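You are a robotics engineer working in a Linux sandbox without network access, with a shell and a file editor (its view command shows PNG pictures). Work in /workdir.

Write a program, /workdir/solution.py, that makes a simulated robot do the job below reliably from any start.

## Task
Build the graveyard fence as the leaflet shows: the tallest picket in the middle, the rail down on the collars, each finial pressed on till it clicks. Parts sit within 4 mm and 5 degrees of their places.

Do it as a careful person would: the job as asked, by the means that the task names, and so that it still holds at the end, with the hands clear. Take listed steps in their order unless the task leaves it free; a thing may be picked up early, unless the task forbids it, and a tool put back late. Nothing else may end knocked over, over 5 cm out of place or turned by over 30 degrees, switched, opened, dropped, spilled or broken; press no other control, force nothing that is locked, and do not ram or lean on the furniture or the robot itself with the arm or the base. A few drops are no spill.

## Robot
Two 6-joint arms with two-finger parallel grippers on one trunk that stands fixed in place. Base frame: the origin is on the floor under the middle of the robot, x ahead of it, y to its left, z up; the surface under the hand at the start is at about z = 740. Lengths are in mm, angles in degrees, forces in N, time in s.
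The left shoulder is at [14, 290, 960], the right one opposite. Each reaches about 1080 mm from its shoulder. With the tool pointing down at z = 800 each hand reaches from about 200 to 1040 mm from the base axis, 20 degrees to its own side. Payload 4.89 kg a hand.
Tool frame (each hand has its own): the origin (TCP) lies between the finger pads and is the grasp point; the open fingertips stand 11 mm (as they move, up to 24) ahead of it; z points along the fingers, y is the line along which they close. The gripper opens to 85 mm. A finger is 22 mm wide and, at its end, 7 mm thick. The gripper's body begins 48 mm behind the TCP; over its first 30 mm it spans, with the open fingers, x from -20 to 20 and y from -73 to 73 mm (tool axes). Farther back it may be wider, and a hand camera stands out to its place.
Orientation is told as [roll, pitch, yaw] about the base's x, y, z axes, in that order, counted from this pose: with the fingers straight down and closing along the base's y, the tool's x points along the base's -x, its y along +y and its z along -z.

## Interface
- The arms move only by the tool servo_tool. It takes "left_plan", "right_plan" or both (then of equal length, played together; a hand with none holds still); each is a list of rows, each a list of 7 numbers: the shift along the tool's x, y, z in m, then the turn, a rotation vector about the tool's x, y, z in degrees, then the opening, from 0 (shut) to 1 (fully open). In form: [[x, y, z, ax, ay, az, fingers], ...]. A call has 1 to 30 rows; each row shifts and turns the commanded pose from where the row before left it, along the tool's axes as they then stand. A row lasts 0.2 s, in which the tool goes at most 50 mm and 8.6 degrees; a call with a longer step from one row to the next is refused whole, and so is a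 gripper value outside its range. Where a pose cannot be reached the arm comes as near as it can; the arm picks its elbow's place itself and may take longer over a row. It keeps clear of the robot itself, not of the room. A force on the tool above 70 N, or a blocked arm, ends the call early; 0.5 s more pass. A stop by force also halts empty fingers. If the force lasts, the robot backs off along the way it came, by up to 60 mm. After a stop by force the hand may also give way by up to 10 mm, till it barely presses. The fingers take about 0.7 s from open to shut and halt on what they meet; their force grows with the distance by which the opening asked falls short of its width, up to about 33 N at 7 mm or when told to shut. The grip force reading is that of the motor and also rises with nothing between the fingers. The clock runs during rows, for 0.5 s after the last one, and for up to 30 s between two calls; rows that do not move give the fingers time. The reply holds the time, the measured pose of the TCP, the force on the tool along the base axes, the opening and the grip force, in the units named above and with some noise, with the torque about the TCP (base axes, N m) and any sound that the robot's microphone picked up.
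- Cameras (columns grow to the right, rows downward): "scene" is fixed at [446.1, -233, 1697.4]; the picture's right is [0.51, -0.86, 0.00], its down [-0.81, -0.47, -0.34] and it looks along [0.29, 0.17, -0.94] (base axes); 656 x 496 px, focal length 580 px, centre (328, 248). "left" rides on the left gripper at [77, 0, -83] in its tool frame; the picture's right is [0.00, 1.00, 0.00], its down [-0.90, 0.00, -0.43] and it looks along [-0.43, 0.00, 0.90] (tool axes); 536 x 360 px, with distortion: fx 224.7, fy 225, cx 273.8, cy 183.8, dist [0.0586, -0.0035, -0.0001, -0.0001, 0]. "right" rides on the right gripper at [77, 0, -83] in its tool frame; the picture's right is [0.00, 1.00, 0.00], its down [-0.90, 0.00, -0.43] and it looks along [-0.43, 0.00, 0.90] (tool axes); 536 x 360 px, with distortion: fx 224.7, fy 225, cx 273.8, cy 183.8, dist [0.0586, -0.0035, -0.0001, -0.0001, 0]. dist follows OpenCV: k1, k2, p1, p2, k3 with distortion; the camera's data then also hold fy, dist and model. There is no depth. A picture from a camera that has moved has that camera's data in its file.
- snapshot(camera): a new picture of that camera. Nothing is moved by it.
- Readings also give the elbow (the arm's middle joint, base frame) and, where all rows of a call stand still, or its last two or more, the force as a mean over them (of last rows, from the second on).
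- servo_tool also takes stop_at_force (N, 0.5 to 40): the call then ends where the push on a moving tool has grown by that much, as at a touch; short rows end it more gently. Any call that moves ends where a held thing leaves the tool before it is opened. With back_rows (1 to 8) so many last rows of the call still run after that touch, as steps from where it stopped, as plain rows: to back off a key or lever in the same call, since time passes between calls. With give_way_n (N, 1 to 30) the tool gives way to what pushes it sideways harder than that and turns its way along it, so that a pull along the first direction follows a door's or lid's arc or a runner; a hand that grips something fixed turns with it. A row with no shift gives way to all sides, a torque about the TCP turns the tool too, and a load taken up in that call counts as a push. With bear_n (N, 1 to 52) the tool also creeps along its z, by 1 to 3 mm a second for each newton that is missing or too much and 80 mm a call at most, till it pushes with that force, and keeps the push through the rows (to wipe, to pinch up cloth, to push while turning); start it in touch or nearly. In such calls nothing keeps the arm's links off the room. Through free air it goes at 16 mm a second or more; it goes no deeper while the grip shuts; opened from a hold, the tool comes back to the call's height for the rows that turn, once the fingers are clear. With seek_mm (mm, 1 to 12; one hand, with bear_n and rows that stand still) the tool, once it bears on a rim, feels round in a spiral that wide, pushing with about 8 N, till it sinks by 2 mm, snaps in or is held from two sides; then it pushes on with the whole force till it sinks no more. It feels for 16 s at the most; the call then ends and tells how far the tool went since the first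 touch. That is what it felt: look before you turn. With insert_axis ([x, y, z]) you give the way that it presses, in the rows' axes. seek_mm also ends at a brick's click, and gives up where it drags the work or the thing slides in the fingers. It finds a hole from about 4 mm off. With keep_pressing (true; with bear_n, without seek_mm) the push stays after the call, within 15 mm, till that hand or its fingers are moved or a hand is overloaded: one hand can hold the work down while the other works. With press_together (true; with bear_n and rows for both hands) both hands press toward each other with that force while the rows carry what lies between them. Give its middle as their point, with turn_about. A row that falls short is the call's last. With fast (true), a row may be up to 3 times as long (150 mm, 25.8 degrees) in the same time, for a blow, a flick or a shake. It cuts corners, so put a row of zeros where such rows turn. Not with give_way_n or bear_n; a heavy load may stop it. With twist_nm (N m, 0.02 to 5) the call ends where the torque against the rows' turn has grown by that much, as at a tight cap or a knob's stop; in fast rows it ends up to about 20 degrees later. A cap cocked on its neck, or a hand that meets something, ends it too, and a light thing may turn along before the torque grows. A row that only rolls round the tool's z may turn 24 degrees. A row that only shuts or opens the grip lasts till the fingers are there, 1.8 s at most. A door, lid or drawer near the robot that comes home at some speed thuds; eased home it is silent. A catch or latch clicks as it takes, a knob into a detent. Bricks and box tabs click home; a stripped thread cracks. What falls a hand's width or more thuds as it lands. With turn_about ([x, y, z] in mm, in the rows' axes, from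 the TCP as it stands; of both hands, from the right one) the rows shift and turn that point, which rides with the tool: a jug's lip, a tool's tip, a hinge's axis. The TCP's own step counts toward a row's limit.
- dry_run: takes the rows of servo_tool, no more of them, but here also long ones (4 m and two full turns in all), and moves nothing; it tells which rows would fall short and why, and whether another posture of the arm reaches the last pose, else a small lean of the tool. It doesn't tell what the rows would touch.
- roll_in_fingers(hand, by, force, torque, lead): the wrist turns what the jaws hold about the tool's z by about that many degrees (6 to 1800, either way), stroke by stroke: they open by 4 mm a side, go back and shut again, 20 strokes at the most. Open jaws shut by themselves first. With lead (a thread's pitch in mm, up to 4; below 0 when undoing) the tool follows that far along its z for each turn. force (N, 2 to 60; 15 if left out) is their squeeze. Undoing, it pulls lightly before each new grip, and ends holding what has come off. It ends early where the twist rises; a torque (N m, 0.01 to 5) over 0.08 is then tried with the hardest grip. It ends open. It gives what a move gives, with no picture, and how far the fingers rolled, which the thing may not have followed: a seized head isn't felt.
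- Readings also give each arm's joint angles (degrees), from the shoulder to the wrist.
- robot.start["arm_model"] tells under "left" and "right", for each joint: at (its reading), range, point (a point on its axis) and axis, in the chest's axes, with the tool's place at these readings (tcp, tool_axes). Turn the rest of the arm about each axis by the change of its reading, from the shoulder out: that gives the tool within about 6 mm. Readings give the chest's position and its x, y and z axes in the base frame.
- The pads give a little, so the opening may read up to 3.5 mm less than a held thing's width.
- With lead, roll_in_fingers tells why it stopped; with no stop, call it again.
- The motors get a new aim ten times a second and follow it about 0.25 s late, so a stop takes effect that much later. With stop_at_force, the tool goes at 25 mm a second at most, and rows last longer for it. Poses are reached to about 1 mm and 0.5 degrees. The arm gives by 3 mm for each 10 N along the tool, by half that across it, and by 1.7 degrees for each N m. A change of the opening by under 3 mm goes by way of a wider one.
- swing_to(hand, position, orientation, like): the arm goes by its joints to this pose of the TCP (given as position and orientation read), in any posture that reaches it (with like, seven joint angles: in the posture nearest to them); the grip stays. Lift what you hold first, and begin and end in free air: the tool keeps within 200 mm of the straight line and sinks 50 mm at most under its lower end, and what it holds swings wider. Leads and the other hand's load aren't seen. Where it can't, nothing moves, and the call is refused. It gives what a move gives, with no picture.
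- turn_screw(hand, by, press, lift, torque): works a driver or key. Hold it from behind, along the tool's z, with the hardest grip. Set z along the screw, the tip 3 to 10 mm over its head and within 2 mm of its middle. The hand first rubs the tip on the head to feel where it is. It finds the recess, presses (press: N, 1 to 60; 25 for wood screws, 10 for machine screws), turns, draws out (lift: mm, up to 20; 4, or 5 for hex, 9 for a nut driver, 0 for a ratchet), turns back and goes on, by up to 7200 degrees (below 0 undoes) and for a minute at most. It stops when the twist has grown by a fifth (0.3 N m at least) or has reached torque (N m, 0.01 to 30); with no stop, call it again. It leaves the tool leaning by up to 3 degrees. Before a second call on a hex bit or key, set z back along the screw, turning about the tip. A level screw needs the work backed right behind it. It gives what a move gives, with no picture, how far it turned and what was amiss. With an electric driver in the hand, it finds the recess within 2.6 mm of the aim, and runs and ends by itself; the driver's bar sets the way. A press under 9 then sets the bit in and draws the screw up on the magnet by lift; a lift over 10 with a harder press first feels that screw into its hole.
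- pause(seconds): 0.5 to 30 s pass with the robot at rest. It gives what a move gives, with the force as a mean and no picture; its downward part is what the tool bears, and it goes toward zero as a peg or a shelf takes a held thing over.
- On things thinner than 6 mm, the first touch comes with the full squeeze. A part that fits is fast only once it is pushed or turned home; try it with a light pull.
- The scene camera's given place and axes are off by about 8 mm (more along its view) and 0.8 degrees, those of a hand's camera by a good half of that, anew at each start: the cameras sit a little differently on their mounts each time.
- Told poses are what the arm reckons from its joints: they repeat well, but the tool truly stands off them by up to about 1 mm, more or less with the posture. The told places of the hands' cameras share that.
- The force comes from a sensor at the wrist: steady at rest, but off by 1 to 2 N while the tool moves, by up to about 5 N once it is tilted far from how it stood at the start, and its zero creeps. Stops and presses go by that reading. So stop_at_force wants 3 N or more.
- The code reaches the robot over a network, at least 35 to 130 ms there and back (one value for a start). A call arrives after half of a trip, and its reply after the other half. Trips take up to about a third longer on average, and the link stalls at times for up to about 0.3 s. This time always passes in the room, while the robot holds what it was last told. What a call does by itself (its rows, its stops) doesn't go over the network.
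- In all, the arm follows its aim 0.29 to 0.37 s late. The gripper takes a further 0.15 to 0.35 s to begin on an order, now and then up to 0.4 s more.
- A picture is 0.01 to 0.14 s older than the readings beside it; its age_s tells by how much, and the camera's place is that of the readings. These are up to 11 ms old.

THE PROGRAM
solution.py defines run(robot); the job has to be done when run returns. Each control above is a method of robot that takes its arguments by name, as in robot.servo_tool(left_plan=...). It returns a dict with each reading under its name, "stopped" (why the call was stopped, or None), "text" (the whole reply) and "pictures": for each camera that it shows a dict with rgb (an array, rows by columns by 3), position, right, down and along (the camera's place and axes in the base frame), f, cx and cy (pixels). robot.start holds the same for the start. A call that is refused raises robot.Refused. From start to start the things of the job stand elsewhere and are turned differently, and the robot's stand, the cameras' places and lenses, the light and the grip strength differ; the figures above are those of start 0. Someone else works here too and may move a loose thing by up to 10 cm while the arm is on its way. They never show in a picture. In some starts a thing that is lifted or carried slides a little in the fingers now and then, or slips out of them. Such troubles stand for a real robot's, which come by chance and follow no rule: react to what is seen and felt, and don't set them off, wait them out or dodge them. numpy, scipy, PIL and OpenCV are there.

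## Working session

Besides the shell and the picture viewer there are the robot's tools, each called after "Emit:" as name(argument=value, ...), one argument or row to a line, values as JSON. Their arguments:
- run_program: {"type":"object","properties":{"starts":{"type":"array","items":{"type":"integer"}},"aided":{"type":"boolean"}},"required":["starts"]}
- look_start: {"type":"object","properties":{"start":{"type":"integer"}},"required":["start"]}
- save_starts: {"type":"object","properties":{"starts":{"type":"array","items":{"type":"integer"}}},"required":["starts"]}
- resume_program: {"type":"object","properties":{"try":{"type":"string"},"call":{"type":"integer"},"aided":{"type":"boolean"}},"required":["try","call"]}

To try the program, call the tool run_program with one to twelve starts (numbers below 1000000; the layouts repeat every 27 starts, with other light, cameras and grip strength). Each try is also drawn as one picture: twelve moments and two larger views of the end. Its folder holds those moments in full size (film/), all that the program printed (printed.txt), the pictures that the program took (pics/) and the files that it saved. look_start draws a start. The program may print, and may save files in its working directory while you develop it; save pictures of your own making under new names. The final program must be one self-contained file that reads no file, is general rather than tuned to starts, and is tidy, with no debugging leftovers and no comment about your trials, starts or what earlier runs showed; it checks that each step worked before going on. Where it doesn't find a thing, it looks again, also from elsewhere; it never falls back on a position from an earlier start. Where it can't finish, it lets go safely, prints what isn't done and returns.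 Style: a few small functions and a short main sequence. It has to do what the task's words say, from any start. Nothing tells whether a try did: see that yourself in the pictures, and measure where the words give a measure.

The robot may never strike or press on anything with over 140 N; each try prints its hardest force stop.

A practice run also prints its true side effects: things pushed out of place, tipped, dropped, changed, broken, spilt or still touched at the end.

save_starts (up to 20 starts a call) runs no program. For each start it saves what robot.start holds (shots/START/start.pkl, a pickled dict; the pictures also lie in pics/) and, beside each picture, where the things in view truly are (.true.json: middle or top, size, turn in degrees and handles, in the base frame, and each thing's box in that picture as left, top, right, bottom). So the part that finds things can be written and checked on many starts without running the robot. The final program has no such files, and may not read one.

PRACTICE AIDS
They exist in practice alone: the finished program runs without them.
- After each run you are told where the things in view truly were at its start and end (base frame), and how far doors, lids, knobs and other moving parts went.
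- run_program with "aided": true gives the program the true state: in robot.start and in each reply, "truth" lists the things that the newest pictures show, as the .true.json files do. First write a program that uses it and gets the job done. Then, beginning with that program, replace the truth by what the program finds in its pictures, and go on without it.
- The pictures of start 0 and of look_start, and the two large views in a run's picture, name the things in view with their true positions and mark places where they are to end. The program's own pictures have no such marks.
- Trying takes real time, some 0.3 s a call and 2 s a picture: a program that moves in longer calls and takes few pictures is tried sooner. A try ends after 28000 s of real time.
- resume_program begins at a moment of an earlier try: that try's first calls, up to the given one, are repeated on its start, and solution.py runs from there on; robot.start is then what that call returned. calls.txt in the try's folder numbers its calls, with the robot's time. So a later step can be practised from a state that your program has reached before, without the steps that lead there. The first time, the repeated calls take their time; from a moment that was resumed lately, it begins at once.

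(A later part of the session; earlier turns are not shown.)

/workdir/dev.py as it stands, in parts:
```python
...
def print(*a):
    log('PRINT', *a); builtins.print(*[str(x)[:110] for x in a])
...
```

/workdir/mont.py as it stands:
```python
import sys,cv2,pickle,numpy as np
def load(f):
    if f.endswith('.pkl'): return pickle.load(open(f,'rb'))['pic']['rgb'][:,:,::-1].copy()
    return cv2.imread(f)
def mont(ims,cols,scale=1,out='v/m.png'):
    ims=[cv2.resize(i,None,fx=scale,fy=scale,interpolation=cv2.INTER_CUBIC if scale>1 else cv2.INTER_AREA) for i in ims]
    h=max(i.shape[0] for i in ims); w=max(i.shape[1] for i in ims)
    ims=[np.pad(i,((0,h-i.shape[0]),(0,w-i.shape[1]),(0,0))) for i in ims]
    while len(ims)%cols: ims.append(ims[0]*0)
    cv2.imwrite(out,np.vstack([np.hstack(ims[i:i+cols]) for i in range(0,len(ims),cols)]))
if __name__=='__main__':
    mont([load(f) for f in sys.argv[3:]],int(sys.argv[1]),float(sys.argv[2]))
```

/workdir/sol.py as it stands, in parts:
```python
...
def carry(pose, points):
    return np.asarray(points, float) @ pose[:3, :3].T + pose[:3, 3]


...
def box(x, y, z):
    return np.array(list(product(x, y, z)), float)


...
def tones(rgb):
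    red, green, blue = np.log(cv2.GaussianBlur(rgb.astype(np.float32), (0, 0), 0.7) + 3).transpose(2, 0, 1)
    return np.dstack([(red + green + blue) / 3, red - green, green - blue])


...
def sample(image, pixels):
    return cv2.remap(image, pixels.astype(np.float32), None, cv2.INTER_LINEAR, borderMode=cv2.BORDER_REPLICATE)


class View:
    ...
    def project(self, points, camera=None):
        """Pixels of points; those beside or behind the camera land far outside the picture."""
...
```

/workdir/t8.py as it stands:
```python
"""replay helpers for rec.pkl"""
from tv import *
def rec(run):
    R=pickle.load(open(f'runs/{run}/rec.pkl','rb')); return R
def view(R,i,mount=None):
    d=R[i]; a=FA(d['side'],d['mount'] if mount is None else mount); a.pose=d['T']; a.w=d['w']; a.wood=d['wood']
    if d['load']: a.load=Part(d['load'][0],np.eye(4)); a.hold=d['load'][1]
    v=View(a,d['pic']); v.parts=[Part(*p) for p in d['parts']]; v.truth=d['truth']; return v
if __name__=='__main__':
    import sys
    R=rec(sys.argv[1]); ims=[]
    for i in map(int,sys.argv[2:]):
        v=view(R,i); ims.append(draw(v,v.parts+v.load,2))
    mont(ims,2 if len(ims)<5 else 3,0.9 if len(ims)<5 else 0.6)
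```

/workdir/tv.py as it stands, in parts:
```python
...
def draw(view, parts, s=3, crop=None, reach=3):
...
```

View /workdir/v/m.png

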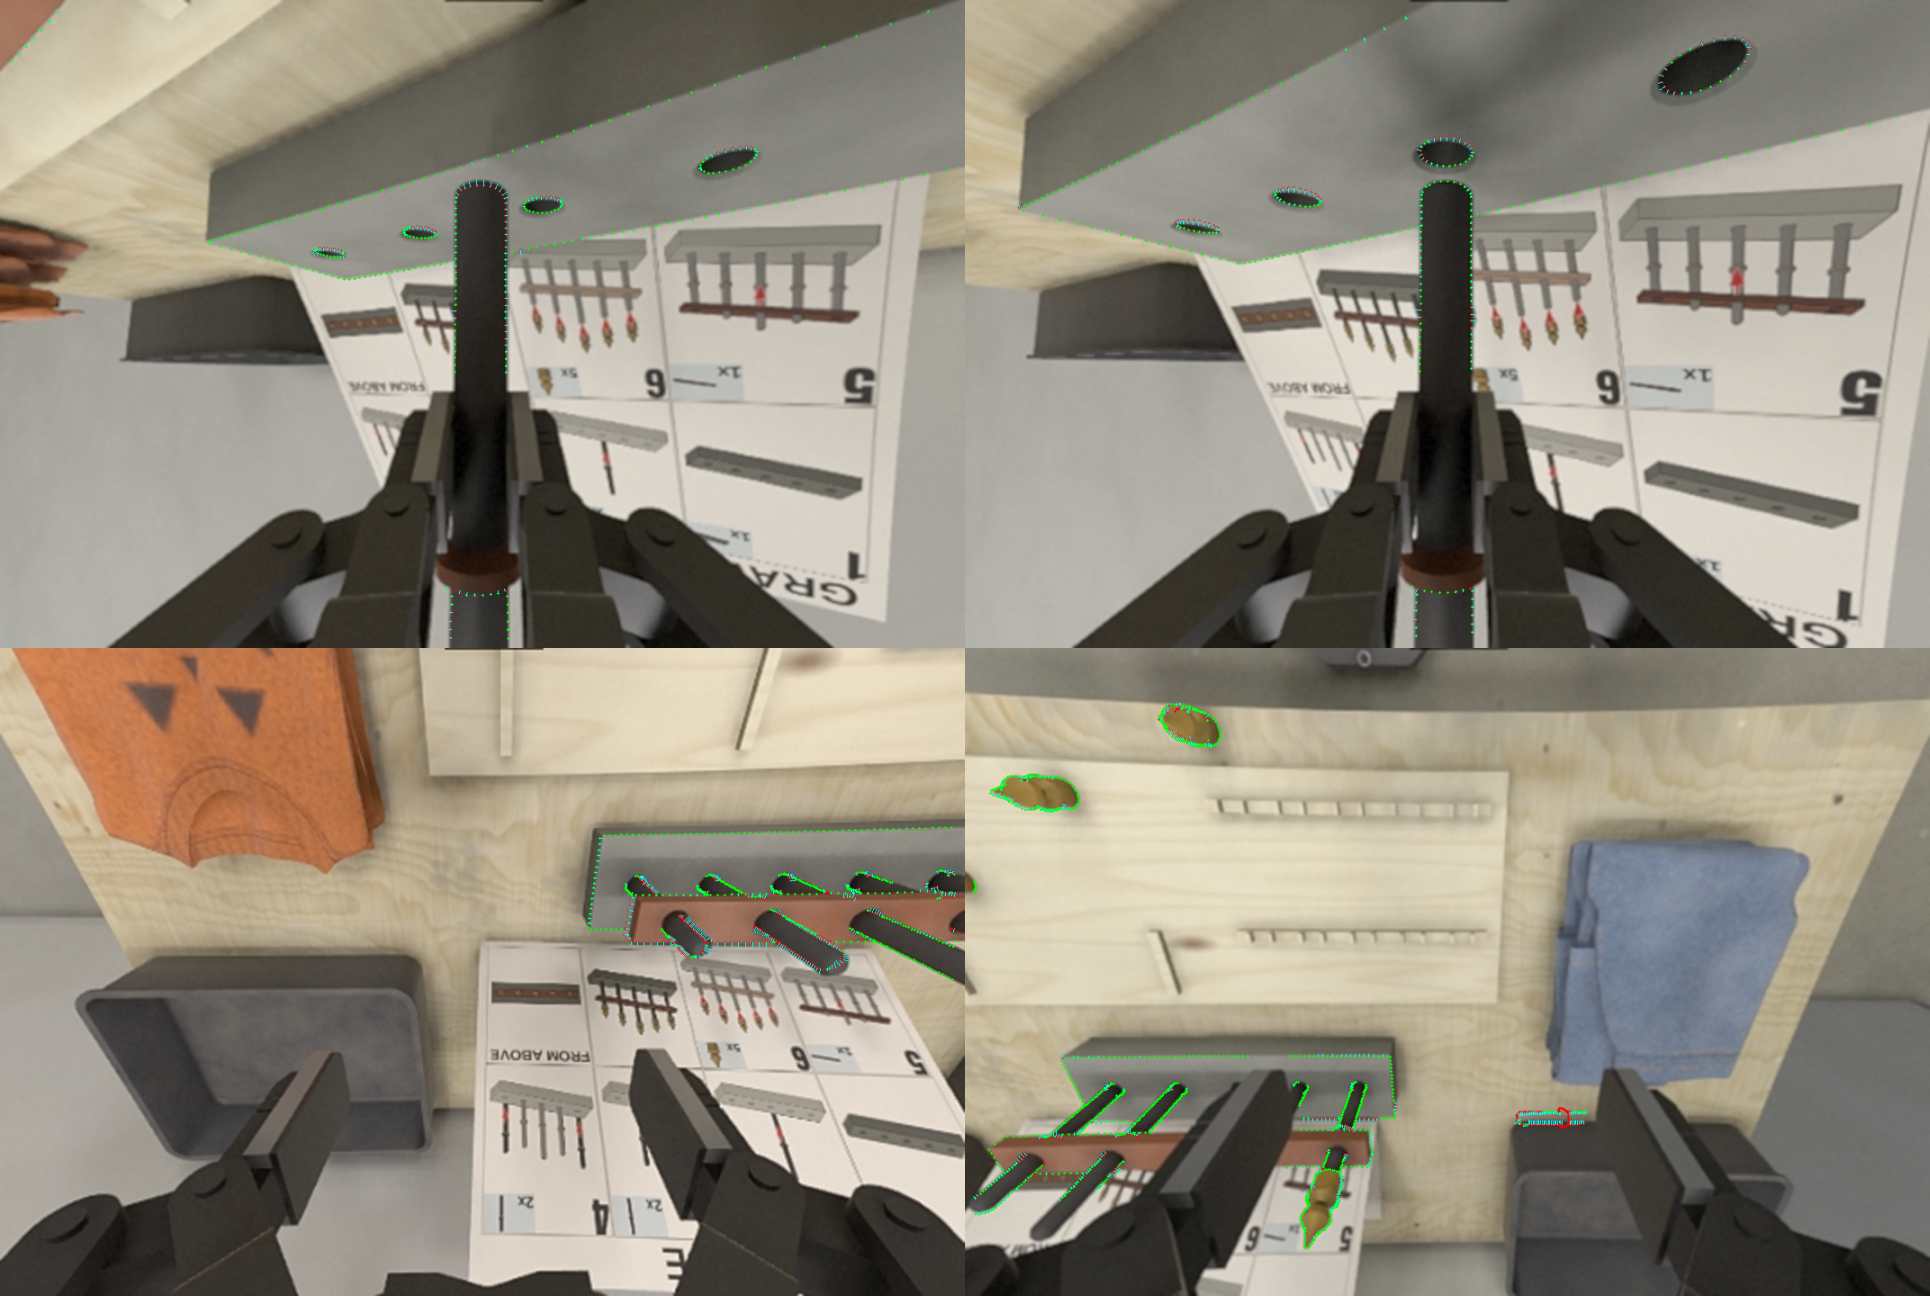

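Emit:
run_program(
  starts=[0,1,15],
  aided=true,
)

```text
start 0: the program ran to its end; ended at 1282 s after 488 calls; force stops 0; side effects: fence finial3 on the floor; fence picket0 is still touched; picture: runs/009_start0/film.png
truly, at the start (base frame, mm): fence sill middle [928.0, -131.0, 760.0], turned -88.0 degrees; short picket middle [690.0, 113.0, 765.0], turned -88.0 degrees; medium picket middle [707.0, 14.0, 765.0], turned -88.0 degrees; tall picket middle [713.0, 164.0, 765.0], turned -88.0 degrees; medium picket middle [705.0, 64.0, 765.0], turned -88.0 degrees; short picket middle [697.0, -37.0, 765.0], turned -88.0 degrees; fence rail middle [794.0, -237.0, 764.0], turned -88.0 degrees; finial middle [667.0, -185.0, 777.0], turned -165.0 degrees; finial middle [717.0, -189.0, 777.0], turned -102.0 degrees; finial middle [735.0, -262.0, 777.0], turned 19.0 degrees; finial middle [670.0, -84.0, 777.0], turned 165.0 degrees; finial middle [666.0, -140.0, 777.0], turned 78.0 degrees; orange t-shirt middle [752.0, -571.0, 793.0], its own corners (two of the hem, then the upper outer ends) [[872.0, -550.0, 795.0], [868.0, -616.0, 790.0], [781.0, -642.0, 791.0], [786.0, -500.0, 793.0]], the middle of its top edge [877.0, -572.0, 789.0], 27% lying open; folded orange t-shirt middle [761.0, -578.0, 771.0], turned -89.0 degrees; folded orange t-shirt middle [770.0, -573.0, 750.0], turned -91.0 degrees; blue jeans middle [770.0, 329.0, 804.0], its own corners (two of the hem, then the upper outer ends) [[726.0, 243.0, 807.0], [702.0, 266.0, 808.0], [865.0, 310.0, 812.0], [863.0, 297.0, 819.0]], the middle of its top edge [871.0, 419.0, 809.0], 25% lying open
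truly, at the end (base frame, mm): fence sill middle [928.0, -131.0, 760.0], turned -88.0 degrees; short picket middle [429.0, 539.0, 1091.0], turned -90.0 degrees; medium picket middle [931.0, -197.0, 844.0], turned -69.0 degrees; tall picket middle [928.0, -131.0, 856.0], turned -117.0 degrees; medium picket middle [926.0, -65.0, 844.0], turned -118.0 degrees; short picket middle [934.0, -263.0, 831.0], turned -94.0 degrees; fence rail middle [793.0, -236.0, 764.0], turned -88.0 degrees; finial middle [667.0, -184.0, 777.0], turned -165.0 degrees; finial middle [716.0, -188.0, 777.0], turned -102.0 degrees; finial middle [734.0, -262.0, 777.0], turned 19.0 degrees; finial middle [296.0, -272.0, 28.0], turned -150.0 degrees; finial middle [666.0, -139.0, 777.0], turned 78.0 degrees
Setback: the sill is no longer where it was
Setback: the sill is no longer where it was
Setback: the sill is no longer where it was
Setback: the sill is no longer where it was
Setback: the sill is no longer where it was
Setback: the sill is no longer where it was
Setback: the sill is no longer where it was
Setback: the sill is no longer where it was
Setback: the sill is no longer where it was
Setback: the sill is no longer where it was
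Setback: the sill is no longer where it was
Setback: the sill is no longer where it was
Not done: short picket at hole 5, rail at hole 3, finial at hole 5, finial at hole 1, finial at hole 4, finial

start 1: the program ran to its end; ended at 517 s after 250 calls; force stops 0; side effects: none; picture: runs/009_start1/film.png
truly, at the start (base frame, mm): fence sill middle [782.0, -63.0, 760.0], turned -89.0 degrees; short picket middle [566.0, 145.0, 765.0], turned -89.0 degrees; medium picket middle [579.0, 45.0, 765.0], turned -89.0 degrees; tall picket middle [590.0, 195.0, 765.0], turned -89.0 degrees; medium picket middle [579.0, 95.0, 765.0], turned -89.0 degrees; short picket middle [567.0, -5.0, 765.0], turned -89.0 degrees; fence rail middle [657.0, -208.0, 764.0], turned -89.0 degrees; finial middle [602.0, -353.0, 777.0], turned -158.0 degrees; finial middle [881.0, -44.0, 768.0], turned -41.0 degrees; finial middle [507.0, -262.0, 777.0], turned 58.0 degrees; finial middle [567.0, -119.0, 777.0], turned 40.0 degrees; finial middle [505.0, -342.0, 777.0], turned 178.0 degrees; orange t-shirt middle [652.0, -521.0, 793.0], its own corners (two of the hem, then the upper outer ends) [[772.0, -501.0, 795.0], [768.0, -566.0, 790.0], [681.0, -592.0, 791.0], [686.0, -450.0, 793.0]], the middle of its top edge [777.0, -522.0, 789.0], 27% lying open; folded orange t-shirt middle [661.0, -528.0, 771.0], turned -89.0 degrees; folded orange t-shirt middle [670.0, -523.0, 750.0], turned -91.0 degrees; blue jeans middle [670.0, 379.0, 804.0], its own corners (two of the hem, then the upper outer ends) [[626.0, 293.0, 807.0], [602.0, 316.0, 808.0], [765.0, 360.0, 812.0], [763.0, 347.0, 819.0]], the middle of its top edge [771.0, 469.0, 809.0], 25% lying open
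truly, at the end (base frame, mm): fence sill middle [782.0, -63.0, 760.0], turned -89.0 degrees; short picket middle [780.0, 69.0, 831.0], turned -109.0 degrees; medium picket middle [783.0, -129.0, 844.0], turned -70.0 degrees; tall picket middle [782.0, -63.0, 856.0], turned -120.0 degrees; medium picket middle [781.0, 3.0, 844.0], turned -106.0 degrees; short picket middle [784.0, -195.0, 831.0], turned -82.0 degrees; fence rail middle [782.0, -63.0, 864.0], turned -89.0 degrees; finial middle [780.0, 69.0, 926.0], turned -125.0 degrees; finial middle [784.0, -195.0, 926.0], turned -43.0 degrees; finial middle [783.0, -129.0, 951.0], turned 89.0 degrees; finial middle [781.0, 3.0, 951.0], turned 47.0 degrees; finial middle [782.0, -63.0, 976.0], turned -127.0 degrees; orange t-shirt middle [652.0, -521.0, 793.0], its own corners (two of the hem, then the upper outer ends) [[772.0, -501.0, 795.0], [768.0, -566.0, 790.0], [681.0, -592.0, 791.0], [686.0, -450.0, 793.0]], the middle of its top edge [777.0, -522.0, 789.0], 27% lying open; folded orange t-shirt middle [661.0, -528.0, 771.0], turned -89.0 degrees; blue jeans middle [670.0, 379.0, 804.0], its own corners (two of the hem, then the upper outer ends) [[626.0, 293.0, 807.0], [602.0, 316.0, 808.0], [765.0, 360.0, 812.0], [763.0, 347.0, 819.0]], the middle of its top edge [771.0, 469.0, 809.0], 25% lying open; folded orange t-shirt middle [670.0, -523.0, 750.0], turned -91.0 degrees
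The fence is built.

start 15: the program ran to its end; ended at 1581 s after 784 calls; force stops 0; side effects: fence picket3 is still touched; picture: runs/009_start15/film.png
truly, at the start (base frame, mm): fence sill middle [944.0, -165.0, 760.0], turned -88.0 degrees; short picket middle [702.0, 109.0, 765.0], turned -87.0 degrees; medium picket middle [719.0, 10.0, 765.0], turned -87.0 degrees; tall picket middle [724.0, 160.0, 765.0], turned -87.0 degrees; medium picket middle [717.0, 60.0, 765.0], turned -87.0 degrees; short picket middle [709.0, -41.0, 765.0], turned -87.0 degrees; fence rail middle [808.0, -240.0, 764.0], turned -87.0 degrees; finial middle [567.0, -378.0, 768.0], turned 131.0 degrees; finial middle [727.0, -323.0, 777.0], turned -115.0 degrees; finial middle [667.0, -353.0, 777.0], turned -113.0 degrees; finial middle [624.0, -108.0, 777.0], turned -153.0 degrees; finial middle [753.0, -269.0, 777.0], turned -119.0 degrees; orange t-shirt middle [752.0, -571.0, 793.0], its own corners (two of the hem, then the upper outer ends) [[872.0, -550.0, 795.0], [868.0, -616.0, 790.0], [781.0, -642.0, 791.0], [786.0, -500.0, 793.0]], the middle of its top edge [877.0, -572.0, 789.0], 27% lying open; folded orange t-shirt middle [761.0, -578.0, 771.0], turned -89.0 degrees; folded orange t-shirt middle [770.0, -573.0, 750.0], turned -91.0 degrees; parts board middle [736.0, -105.0, 752.0], turned -87.0 degrees
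truly, at the end (base frame, mm): fence sill middle [944.0, -165.0, 760.0], turned -88.0 degrees; short picket middle [702.0, 109.0, 765.0], turned -87.0 degrees; medium picket middle [947.0, -230.0, 844.0], turned -83.0 degrees; tall picket middle [944.0, -165.0, 856.0], turned -118.0 degrees; medium picket middle [444.0, 541.0, 1099.0], turned -90.0 degrees; short picket middle [709.0, -41.0, 765.0], turned -87.0 degrees; fence rail middle [808.0, -240.0, 764.0], turned -87.0 degrees; finial middle [567.0, -378.0, 768.0], turned 131.0 degrees; finial middle [727.0, -323.0, 777.0], turned -115.0 degrees; finial middle [695.0, -120.0, 777.0], turned -88.0 degrees; finial middle [624.0, -108.0, 777.0], turned -153.0 degrees; finial middle [753.0, -269.0, 777.0], turned -118.0 degrees
Setback: the tall picket does not go home
Setback: the tall picket does not go home
Setback: the tall picket does not go home
Setback: the tall picket does not go home
Setback: the tall picket does not go home
Setback: the tall picket does not go home
Setback: the tall picket does not go home
Setback: the medium picket does not go home
Setback: the medium picket does not go home
Setback: the medium picket does not go home
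Setback: the medium picket does not go home
Setback: the medium picket does not go home
Not done: medium picket at hole 4, short picket at hole 1, short picket at hole 5, rail at hole 3, finial at h
```

```bash
cd /workdir && for s in 0 1 15; do tail -3 runs/009_start$s/log.txt; done; grep -n -E "^(TAKE|INSTALL|SET_|PRINT|found)" runs/009_start0/log.txt | cut -c1-190 | head -40
```

```text
mount [ 2.4  3.2 -0.1 -0.2  0.5  0. ]
mount [-1.  -0.4 11.1  0.1  0.3  0. ]
real 1426.128092288971 cpu 166.97049989
mount [-0.4  1.1  8.1 -0.2  0.4 -0.2]
mount [ 0.5 -3.  -5.3  0.4 -0.1  0.6]
real 596.485497713089 cpu 40.555829926
mount [  0.8   2.5 -14.8  -0.5  -0.5  -0.2]
mount [ 1.2  0.8 13.4 -0.  -0.2  0. ]
real 1908.9986591339111 cpu 261.595582111
26:found 1 of 1 s[ 923 -134  779]
70:found 11 of 11 m[708  13 764] s[699 -37 764] m[706  63 764] t[713 164 764] s[693 113 764] f[671 -85 772] f[ 667 -141  772] f[ 735 -264  772] f[ 668 -186  772] r[ 795 -239  759] f[ 717 -19
71:TAKE tall picket left cost 0.8 at [712.8 164.1 763.9] lean 58 grasp [-12.7   0.   79.9] real 129 cpu 25
92:INSTALL ('tall picket', 0) real 167 cpu 26
111:TAKE medium picket right cost 3.6 at [708.3  13.4 763.9] lean 66 grasp [-13.7   0.   88.1] real 193 cpu 31
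129:INSTALL ('medium picket', -1) real 219 cpu 31
148:TAKE medium picket left cost 1.7 at [705.8  63.5 763.7] lean 58 grasp [-15.3   0.   81.5] real 246 cpu 33
169:INSTALL ('medium picket', 1) real 269 cpu 33
188:SET_ASIDE finial real 291 cpu 36
189:TAKE finial left cost 0.5 at [670.6 -84.6 771.5] lean 25 grasp [-7.6  0.  35.3] real 292 cpu 36
206:SET_DOWN [498. -48. 749.] real 310 cpu 37
214:TAKE short picket right cost 1.7 at [699.4 -37.  764.1] lean 58 grasp [-12.7   0.   79.9] real 322 cpu 38
233:INSTALL ('short picket', -2) real 341 cpu 38
252:TAKE short picket left cost 0.5 at [692.5 113.1 764.1] lean 58 grasp [-12.7   0.   79.9] real 360 cpu 39
269:INSTALL ('short picket', 2) real 379 cpu 39
275:PRINT Setback: the sill is no longer where it was
276:SET_DOWN [607.3 109.5 764.3] real 386 cpu 40
317:found 6 of 7 s[693 113 764] f[ 667 -141  772] r[ 795 -239  759] f[ 667 -186  772] f[ 734 -263  772] f[ 716 -190  772]
318:TAKE short picket left cost 0.5 at [692.7 113.  764.5] lean 58 grasp [-12.7   0.   79.9] real 444 cpu 51
335:INSTALL ('short picket', 2) real 469 cpu 51
341:PRINT Setback: the sill is no longer where it was
342:SET_DOWN [607.  109.3 764.3] real 476 cpu 52
383:found 6 of 7 s[692 113 764] f[ 667 -141  772] f[ 717 -190  772] f[ 668 -186  772] r[ 794 -238  762] f[ 735 -263  772]
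384:TAKE short picket left cost 0.5 at [691.6 113.2 764.2] lean 58 grasp [-12.7   0.   79.9] real 529 cpu 63
405:INSTALL ('short picket', 2) real 555 cpu 64
411:PRINT Setback: the sill is no longer where it was
412:SET_DOWN [605.9 110.  763.8] real 562 cpu 64
453:found 6 of 7 s[691 113 764] f[ 717 -190  771] f[ 667 -141  772] f[ 668 -186  772] f[ 734 -263  772] r[ 794 -238  762]
454:TAKE short picket left cost 0.5 at [690.6 112.9 764. ] lean 58 grasp [-12.7   0.   79.9] real 620 cpu 75
471:INSTALL ('short picket', 2) real 646 cpu 75
477:PRINT Setback: the sill is no longer where it was
478:SET_DOWN [605.1 109.7 764.1] real 655 cpu 75
519:found 6 of 7 s[691 114 764] f[ 667 -141  772] r[ 795 -239  759] f[ 668 -186  772] f[ 717 -190  772] f[ 735 -264  772]
520:TAKE short picket left cost 0.5 at [690.7 113.6 764.3] lean 58 grasp [-12.7   0.   79.9] real 717 cpu 86
537:INSTALL ('short picket', 2) real 744 cpu 86
543:PRINT Setback: the sill is no longer where it was
544:SET_DOWN [604.9 110.3 764.2] real 750 cpu 87
585:found 6 of 7 s[690 113 764] f[ 735 -263  772] r[ 794 -238  764] f[ 717 -190  772] f[ 667 -141  771] f[ 668 -186  771]
586:TAKE short picket left cost 0.5 at [690.2 113.3 764.2] lean 58 grasp [-12.7   0.   79.9] real 810 cpu 97
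605:INSTALL ('short picket', 2) real 839 cpu 97
```

View /workdir/runs/009_start0/film.png

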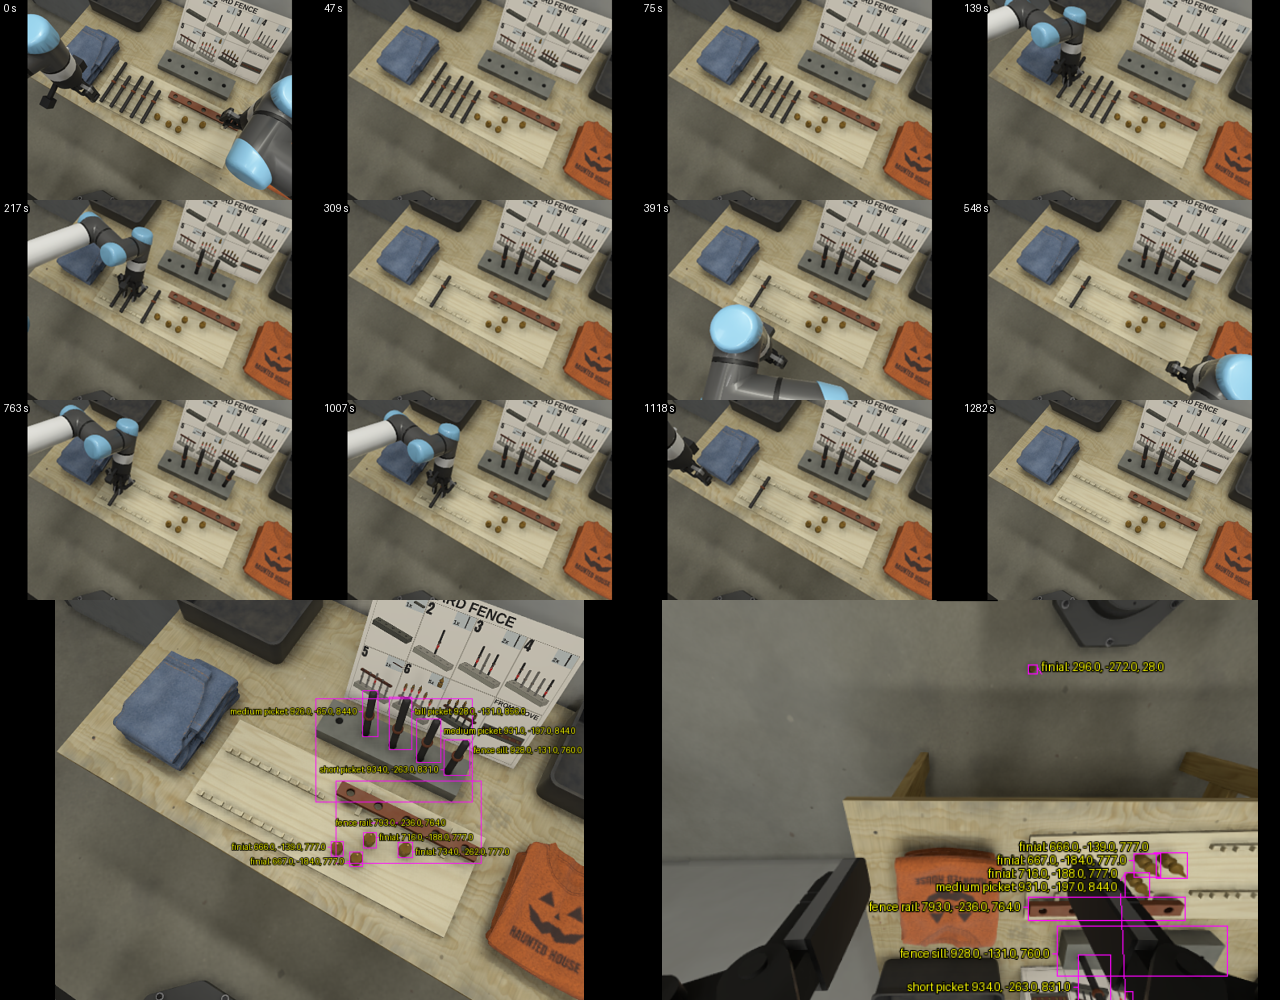

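```bash
cd /workdir && sed -n '188,214p;252,282p' runs/009_start0/log.txt | cut -c1-170; echo ......; grep -n -E "^(TAKE|INSTALL|SET_|PRINT|found)" runs/009_start15/log.txt | cut -c1-150 | head -12
```

```text
SET_ASIDE finial real 291 cpu 36
TAKE finial left cost 0.5 at [670.6 -84.6 771.5] lean 25 grasp [-7.6  0.  35.3] real 292 cpu 36
   send 96 l 14  t245 [657.9 -44.5 857.2] F [ 0.4 -0.6 -1.3] w 46.4  
      miss 0.27 0.29 -1.02 0.20 -0.10 0.00
  look 30 call 97
  fit finial [30] 94 8 moved [ 0.3 -0.2 -0.2  0.   0.   0.1] err [ 0.6 -0.9 -0.6] tilt 0.0/0
  fit finial [30] 94 8 moved [ 0.2 -0.  -0.2  0.   0.   0. ] err [ 0.6 -1.1 -0.8] tilt 0.0/0
   send 98 l 4  t246 [663.4 -63.  815.3] F [ 0.7 -0.4 -1. ] w 46.4  
      miss 0.73 0.01 -0.45 0.34 0.40 0.08
   send 99 l 9 {'stop_at_force': 6} t249 [668.  -77.3 784. ] F [ 0.3 -0.6 -0.6] w 46.4  
      miss 0.35 -0.06 -0.74 -0.13 -0.00 0.36
  look 31 call 100
  fit finial [31] 78 7 moved [ 0.3  0.   0.2  0.   0.  -0.3] err [ 0.7 -1.4 -0.6] tilt 0.0/0
  fit finial [30, 31] 169 17 moved [-0.7  0.   0.3  0.   0.   0. ] err [ 0.5 -0.8 -0.3] tilt 0.0/0
   send 102 l 6  t254 [667.7 -77.3 834. ] F [-0.2 -0.8 -1.3] w 25.2  
      miss -0.05 -0.32 -0.09 0.00 -0.00 0.00
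  look 32 call 103
  fit finial [32] 36 2 moved [ 0.8  0.1  0.1 -0.2 -0.8 -0. ] err [ 0.4 -0.8 -0.2] tilt 0.8/0
SET_DOWN [498. -48. 749.] real 310 cpu 37
   send 104 l 16  t258 [491.1 -43.6 809.2] F [-0.5 -0.2 -1. ] w 25.2  
      miss 0.27 -0.25 -0.03 -0.28 0.04 -0.10
   send 105 l 11 {'stop_at_force': 4} t261 [491.3 -43.7 772.5] F [-0.4 -0.1 -1.3] w 25.2  
      miss -0.05 -0.21 -0.21 -0.28 0.04 -0.10
   send 106 l 1  t262 [491.4 -43.7 772.5] F [-0.9 -0.4 -1.1] w 45.6 thud, thud 
   send 107 l 6  t264 [465.  -24.4 845.2] F [-0.2 -0.3 -0.8] w 45.6 thud 
      miss 0.30 0.21 0.28 0.00 0.00 0.00
TAKE short picket right cost 1.7 at [699.4 -37.  764.1] lean 58 grasp [-12.7   0.   79.9] real 322 cpu 38
TAKE short picket left cost 0.5 at [692.5 113.1 764.1] lean 58 grasp [-12.7   0.   79.9] real 360 cpu 39
   send 127 r 25  t309 [ 421.6 -541.3 1101. ] F [ 0.4  0.  -0.2] w 34.4  
      miss -1.60 -1.30 -1.00 -0.20 0.30 -0.20
   send 128 l 26  t315 [729.5 114.8 843.4] F [ 2.  -1.1  1.5] w 33.6  
      miss -0.35 0.10 1.18 0.06 -0.01 -0.25
  look 38 call 129
  fit short picket [38] 212 4 moved [ 0.7 -0.1 -0.3 -0.1 -0.8 -0.1] err [-0.4  0.  -0.5] tilt 89.3/90
  fit short picket [38] 213 3 moved [ 0.1 -0.  -0.  -0.  -0.1 -0. ] err [-0.5  0.  -0.4] tilt 89.2/90
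   send 130 l 4  t317 [705.2 114.  806.5] F [ 2.5 -1.3  1.6] w 33.6  
      miss -0.66 0.24 0.50 -0.13 0.32 0.36
   send 131 l 8 {'stop_at_force': 6} t319 [686.7 113.3 777.2] F [ 1.7 -1.1  1.3] w 33.6  
      miss 0.00 0.39 0.15 -0.06 -0.18 -0.24
  look 39 call 132
  fit short picket [39] 123 22 moved [-0.7  0.2  0.2  0.   0.3 -0.1] err [-0.2  0.1 -0.1] tilt 89.5/90
  fit short picket [38, 39] 329 32 moved [-0.1 -0.1 -0.1 -0.  -0.1 -0.2] err [-0.3  0.1  0.2] tilt 89.4/90
   send 134 l 6  t323 [686.6 113.4 826.9] F [ 1.9 -1.3  1. ] w 15.6  
      miss -0.07 0.10 0.31 0.00 0.10 0.00
INSTALL ('short picket', 2) real 379 cpu 39
   send 135 l 22  t328 [861.4   2.4 874.2] F [-1.7  1.4 -2.6] w 15.6  
      miss 1.10 0.03 0.09 0.22 -0.02 -0.16
  look 40 call 136
  fit short picket [40] 72 7 moved [-1.8  0.5  0.5  0.3  1.1 -0. ] err [ 0.9 -0.5  0.3] tilt 0.9/1
  fit sill [40] 26 112 moved [-0.9  0.7  0.6  0.   0.   0.2] err [ 0.5 -0.5  0.9] tilt 0.2/0
PRINT Setback: the sill is no longer where it was
SET_DOWN [607.3 109.5 764.3] real 386 cpu 40
   send 137 l 23  t334 [686.4 112.7 802.3] F [ 1.5 -1.3  1.4] w 15.6  
      miss -0.22 -0.23 0.18 0.01 -0.19 -0.07
   send 138 l 11 {'stop_at_force': 4} t336 [686.2 113.  778. ] F [ 2.1 -1.2  1.9] w 15.6  TOUCH
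   send 140 l 5  t339 [725.9 115.5 846.6] F [ 1.8 -1.6  1.1] w 34.4  
      miss 0.05 0.14 0.65 -0.00 0.00 0.00
   send 141 l 18  t344 [ 487.   258.8 1071. ] F [ 0.2 -0.2  0.9] w 34.4  
......
26:found 1 of 1 s[ 936 -164  779]
70:found 11 of 11 m[719  10 765] s[711 -40 765] m[717  60 765] t[723 161 764] s[704 110 764] r[ 808 -240  762] f[ 753 -268  772] f[ 726 -323  772] f[ 
71:TAKE tall picket left cost 1.0 at [723.1 160.7 764.2] lean 58 grasp [-12.7   0.   79.9] real 127 cpu 25
90:INSTALL ('tall picket', 0) real 162 cpu 26
151:PRINT Setback: the tall picket does not go home
152:SET_DOWN [616.6 155.4 764. ] real 212 cpu 29
193:found 11 of 11 m[719  10 765] s[711 -40 765] m[717  60 765] t[720 160 765] s[704 110 765] r[ 809 -240  761] f[ 624 -107  771] f[ 753 -268  772] f[
194:TAKE tall picket left cost 0.9 at [720.1 160.3 764.7] lean 58 grasp [-12.7   0.   79.9] real 279 cpu 46
213:INSTALL ('tall picket', 0) real 313 cpu 46
272:PRINT Setback: the tall picket does not go home
273:SET_DOWN [613.3 154.9 763.8] real 356 cpu 50
314:found 11 of 11 s[711 -40 765] t[716 160 765] m[719  10 765] m[717  60 765] s[703 110 765] r[ 807 -240  763] f[ 726 -323  771] f[ 667 -353  771] f[
```

```bash
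cd /workdir && sed -n '90,151p' runs/009_start15/log.txt | cut -c1-170; python3 - <<'EOF'
from t8 import *
ims=[]
for run,ii in (('009_start0',(40,17)),('009_start15',(17,18))):
    R=rec(run)
    for i in ii:
        v=view(R,i); ims.append(draw(v,v.parts+v.load,2))
mont(ims,2,0.75)
EOF
```

```text
INSTALL ('tall picket', 0) real 162 cpu 26
   send 47 l 22  t142 [ 882.  -158.1  874.8] F [ 0.5 -2.2  0.7] w 15.5  
      miss -0.18 -0.27 -0.86 0.22 -0.24 0.08
  look 17 call 48
  fit tall picket [17] 65 0 moved [-2.5  0.   1.3 -0.   0.9 -0. ] err [-0.4  0.4  0.6] tilt 0.8/0
  fit sill [17] 220 14 moved [-0.4  0.4  1.2 -0.1  0.  -0.1] err [-0.5  0.6  0.4] tilt 0.0/0
   send 49 l 5  t143 [ 932.7 -158.9  868.9] F [ 0.7 -1.8  0.9] w 15.5  
      miss 0.29 -0.08 -0.47 0.19 0.08 -0.15
  look 18 call 50
  fit tall picket [18] 63 1 moved [-1.7  0.   0.7  0.   0.6 -0. ] err [-0.6  1.2  1.6] tilt 0.7/1
  fit sill [17, 18] 433 14 moved [ 0.2  0.   0.1 -0.1 -0.   0. ] err [-0.6  0.8  0.5] tilt 0.1/0
   send 51 l 2  t145 [ 934.2 -159.9  860.9] F [ 0.4 -2.2  1.8] w 15.5  
      miss 0.00 -0.33 0.60 0.18 -0.08 -0.01
   send 52 l 9 {'stop_at_force': 8} t146 [ 933.4 -159.3  858.1] F [ 0.4 -1.5  0.9] w 15.5  TOUCH
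   send 53 l 3  t147 [ 934.7 -159.5  868.1] F [ 0.3 -1.6  0.9] w 15.5  
      miss -0.30 0.25 0.72 0.18 0.02 -0.01
  look 19 call 54
  fit tall picket [19] 63 1 moved [-1.2  0.   0.4  0.   0.4 -0. ] err [-1.4  0.9  2.4] tilt 0.3/1
  fit sill [17, 18, 19] 635 24 moved [ 0.  -0.   0.  -0.1 -0.  -0. ] err [-0.6  0.8  0.6] tilt 0.2/0
   send 55 l 2  t149 [ 934.7 -159.6  861. ] F [ 0.7 -1.6  1.6] w 15.5  
      miss -0.32 0.16 0.01 -0.54 -0.06 -0.02
   send 56 l 9 {'stop_at_force': 8} t150 [ 934.3 -159.7  858.7] F [ 0.5 -1.6  2.6] w 15.5  TOUCH
   send 57 l 2  t151 [ 935.2 -159.6  866.8] F [ 0.6 -1.9  0.8] w 15.5  
      miss 0.50 0.39 1.00 0.23 0.33 -0.27
  look 20 call 58
  fit tall picket [20] 61 2 moved [-0.8  0.1  0.3  0.1  0.2 -0. ] err [-1.3  1.1  2.3] tilt 0.4/1
  fit sill [17, 18, 19, 20] 838 33 moved [ 0. -0. -0. -0. -0.  0.] err [-0.6  0.8  0.6] tilt 0.2/0
   send 59 l 2  t153 [ 932.9 -160.   860.5] F [ 0.4 -1.8  0.7] w 15.5  
      miss -0.10 -0.10 -0.01 0.06 0.18 0.03
   send 60 l 9 {'stop_at_force': 8} t154 [ 932.9 -159.7  858.2] F [ 0.2 -0.8  2.2] w 15.5  TOUCH
   send 61 l 2  t155 [ 933.3 -160.9  867.4] F [ 0.1 -1.5  0.9] w 15.5  
      miss -0.40 -0.70 0.71 0.06 0.18 0.03
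  look 21 call 62
  fit tall picket [21] 63 0 moved [-0.5  0.1  0.2  0.1  0.1 -0. ] err [-1.8  0.9  2.2] tilt 0.2/2
  fit sill [17, 18, 19, 20, 21] 1039 44 moved [-0. -0.  0. -0. -0.  0.] err [-0.5  0.8  0.6] tilt 0.2/0
   send 63 l 2  t157 [ 937.1 -160.1  860.1] F [ 0.5 -1.7  0.8] w 15.5  
      miss 0.14 -0.08 -0.06 0.17 -0.40 0.02
   send 64 l 9 {'stop_at_force': 8} t158 [ 937.  -159.8  858.8] F [ 1.  -2.2  2.1] w 15.5  TOUCH
   send 65 l 2  t159 [ 937.9 -160.   866.9] F [ 0.9 -1.9  0.7] w 15.5  
      miss -0.01 0.38 0.61 0.18 0.30 -0.03
  look 22 call 66
  fit tall picket [22] 60 3 moved [-0.5  0.1  0.2  0.1  0.1 -0. ] err [-2.5  0.9  2.9] tilt 0.2/2
  fit sill [17, 18, 19, 20, 21, 22] 1236 58 moved [ 0.  0.  0. -0. -0.  0.] err [-0.6  0.8  0.6] tilt 0.3/0
   send 67 l 2  t161 [ 935.2 -162.7  859.3] F [ 0.3 -1.6  1.3] w 15.5  
      miss 0.65 -0.55 0.26 0.15 0.40 0.02
   send 68 l 2  t162 [ 935.5 -162.4  859.6] F [ 0.3 -1.7  0.9] w 15.5  
      miss 0.32 -0.15 0.22 -0.55 0.00 0.02
   send 69 l 9 {'stop_at_force': 8} t163 [ 935.2 -162.3  859.1] F [ 1.  -1.7  1.9] w 15.5  TOUCH
   send 70 l 2  t164 [ 936.1 -162.3  866.5] F [ 0.6 -1.7  0.7] w 15.5  
      miss 0.17 0.22 0.69 0.24 0.40 0.07
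  look 23 call 71
  fit tall picket [23] 63 0 moved [-0.1 -0.   0.  -0.  -0.1 -0. ] err [-2.6  1.8  2.6] tilt 0.1/2
  fit sill [17, 18, 19, 20, 21, 22, 23] 1429 76 moved [ 0.  0. -0. -0. -0.  0.] err [-0.6  0.8  0.6] tilt 0.3/0
   send 72 l 2  t166 [ 936.4 -158.6  859.9] F [ 0.3 -2.1  1.5] w 15.5  
      miss -0.28 0.11 0.61 0.25 0.30 0.06
   send 73 l 9 {'stop_at_force': 8} t167 [ 936.1 -158.5  858.7] F [ 0.2 -1.5  3. ] w 15.5  TOUCH
   send 74 l 2  t168 [ 935.9 -158.5  866.7] F [ 0.2 -1.8  0.7] w 15.5  
      miss 0.14 -0.03 0.28 0.23 -0.00 0.11
  look 24 call 75
  fit tall picket [24] 62 1 moved [-0.2  0.   0.1  0.  -0.  -0. ] err [-3.1  1.8  2.9] tilt 0.3/2
  fit sill [17, 18, 19, 20, 21, 22, 23, 24] 1625 92 moved [ 0.  0. -0. -0. -0. -0.] err [-0.6  0.8  0.5] tilt 0.3/0
PRINT Setback: the tall picket does not go home
```

View /workdir/v/m.png

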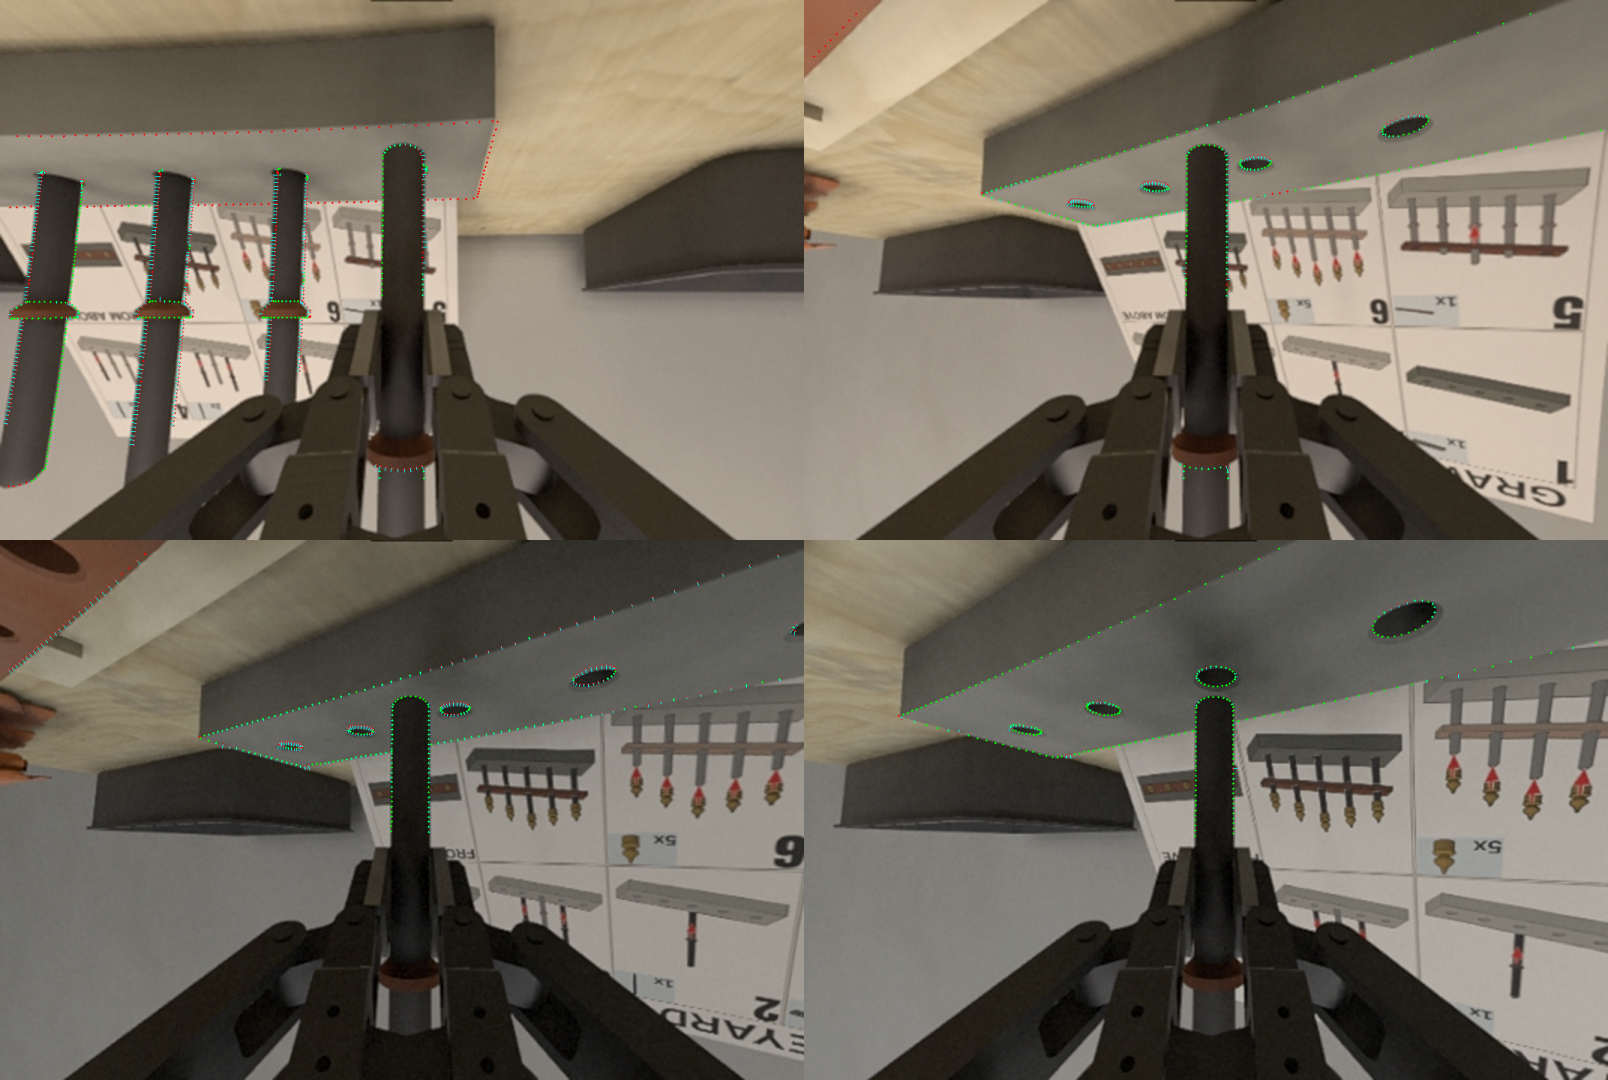

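```bash
cd /workdir && cat tv.py | head -60; cat > t10.py <<'EOF'
from t8 import *
import sys
# tone of the sill top and of wood per picture
for run in sys.argv[1:]:
    R=rec(run); out=[]
    for i in range(7,min(len(R),60),3):
        v=view(R,i)
        s=[p for p in v.parts if p.name=='sill'][0]
        pts=carry(s.pose,box(np.linspace(-160,160,40),(-30,-20,20,30),(40,)))
        px=v.project(pts); ok=sample(v.margin,px[None])[0]>4
        if ok.sum()<20: continue
        t=tones(v.rgb); g=np.median(sample(t,px[None])[0][ok],axis=0)-v.arm.wood
        out.append('%d%s(%.2f %.3f %.3f)'%(i,v.arm.side[0],*g))
    print(run,R[0]['wood'].round(2).tolist(),R[3]['wood'].round(2).tolist(),' '.join(out))
EOF
python3 t10.py 009_start0 009_start1 009_start15
```

```text
"""offline test helpers"""
import pickle, numpy as np, cv2, time, sol
from sol import *
from mont import mont
np.set_printoptions(precision=2, suppress=True, linewidth=160)
class FA:
    def __init__(s, side, mount): s.side, s.mount, s.told_mount, s.load = side, mount, mount, None
    def reading(s, n): return s.w
def load(st):
    V = pickle.load(open(f'runs/007_start{st}/views.pkl', 'rb'))
    arms = {v['side']: FA(v['side'], v['mount']) for v in V}
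    out = []; truth = {}
    for v in V:
        a = arms[v['side']]; a.wood = getattr(a,'wood',wood_tone(v['pic']['rgb'])); a.pose, a.w = v['T'], v['w']
        w = View(a, v['pic']); w.name = v['name']; out.append(w)
        for t in v['truth']: truth[(t['name'], tuple(t['centre']))] = t
    return arms, out, list(truth.values())
def tpose(t):
    n = t['name']; c = shift(*t['centre'])
    if 'sill' in n: return 'sill', c @ turn('z', t['yaw']) @ shift(z=-20)
    if 'rail' in n: return 'rail', c @ turn('z', t['yaw']) @ shift(z=-7)
    if 'picket' in n: return n, c @ turn('z', t['yaw'] + 90) @ turn('y', t['tilt']) @ shift(z=-PICKET_LENGTH[n] / 2)
    if 'finial' in n: return n, c @ turn('y', t['tilt']) @ shift(z=-28)
    return None, None
def draw(view, parts, s=3, crop=None, reach=3):
    im = cv2.resize((255*(view.rgb[:, :, ::-1]/255)**0.75).astype('u1'), None, fx=s, fy=s, interpolation=cv2.INTER_CUBIC)
    for p in parts:
        for pts, px, n, col in view.outline(p, [q for q in parts if q is not p]):
            e = view.edges(px, n, col, reach)
            for a, b, d in zip(px, n, e):
                P = lambda q: (int(((q[0] + .5) * s - .5) * 4), int(((q[1] + .5) * s - .5) * 4))
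                cv2.circle(im, P(a), 4, (0, 255, 0) if abs(d) < 1.2 else (0, 0, 255), -1, shift=2)
                if abs(d) > 0.6: cv2.line(im, P(a), P(a + b * d), (255, 255, 0), 1, shift=2)
    if crop: im = im[crop[1] * s:crop[3] * s, crop[0] * s:crop[2] * s]
    return im
def classes(view):
    C = dict(wood=(150, 220, 240), grey=(128, 128, 128), dark=(0, 0, 0), white=(255, 255, 255), red=(0, 0, 255), brass=(0, 200, 0), other=(255, 0, 255))
    im = sum(view.shares[k][..., None] * np.array(c) for k, c in C.items()).astype('u1')
    im[(view.margin > 0) & (view.margin < 1.5)] = (255, 128, 0)
    return im
STARTS = [1, 2, 3, 5, 7, 13, 15, 17, 18, 21]
009_start0 [4.659999847412109, 0.11999999731779099, 0.23000000417232513] [4.949999809265137, 0.10999999940395355, 0.25] 7l(-0.12 -0.043 -0.088) 10l(0.09 -0.044 -0.090) 13r(-0.27 -0.066 -0.138) 19l(0.00 -0.044 -0.092) 22r(-0.30 -0.063 -0.139) 28l(-0.13 -0.041 -0.092) 37r(-0.33 -0.064 -0.140) 40l(-0.02 -0.043 -0.093) 43l(0.05 -0.044 -0.093) 46r(-0.40 -0.062 -0.139) 52l(-0.07 -0.042 -0.091) 55r(-0.39 -0.065 -0.139)
009_start1 [4.869999885559082, 0.09000000357627869, 0.20999999344348907] [4.880000114440918, 0.05000000074505806, 0.1899999976158142] 7l(-0.42 -0.065 -0.138) 10l(-0.40 -0.066 -0.139) 13r(-0.35 -0.077 -0.158) 16r(-0.69 -0.082 -0.152) 22l(-0.32 -0.066 -0.144) 25r(-0.46 -0.075 -0.156) 31l(-0.57 -0.065 -0.139) 37r(-0.43 -0.074 -0.160) 40l(-0.46 -0.065 -0.143) 43l(-0.48 -0.064 -0.139) 46l(-1.17 0.376 0.097) 52r(-0.76 -0.075 -0.148) 55r(-0.62 -0.072 -0.154) 58r(-0.70 -0.074 -0.153)
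009_start15 [4.699999809265137, 0.07999999821186066, 0.23000000417232513] [4.769999980926514, 0.10000000149011612, 0.2199999988079071] 7l(-0.50 -0.070 -0.151) 10l(-0.51 -0.069 -0.150) 13r(-0.17 -0.071 -0.157) 19l(-0.52 -0.070 -0.152) 22l(-0.55 -0.070 -0.152) 28r(-0.33 -0.071 -0.154) 31r(-0.26 -0.071 -0.156) 34l(-0.47 -0.069 -0.154) 37l(-0.36 -0.070 -0.155) 40l(-0.51 -0.070 -0.152) 43l(-0.29 -0.071 -0.154) 46r(-0.25 -0.071 -0.156) 52l(-0.56 -0.069 -0.152) 55l(-0.49 -0.070 -0.152) 58l(-0.51 -0.070 -0.153)
```

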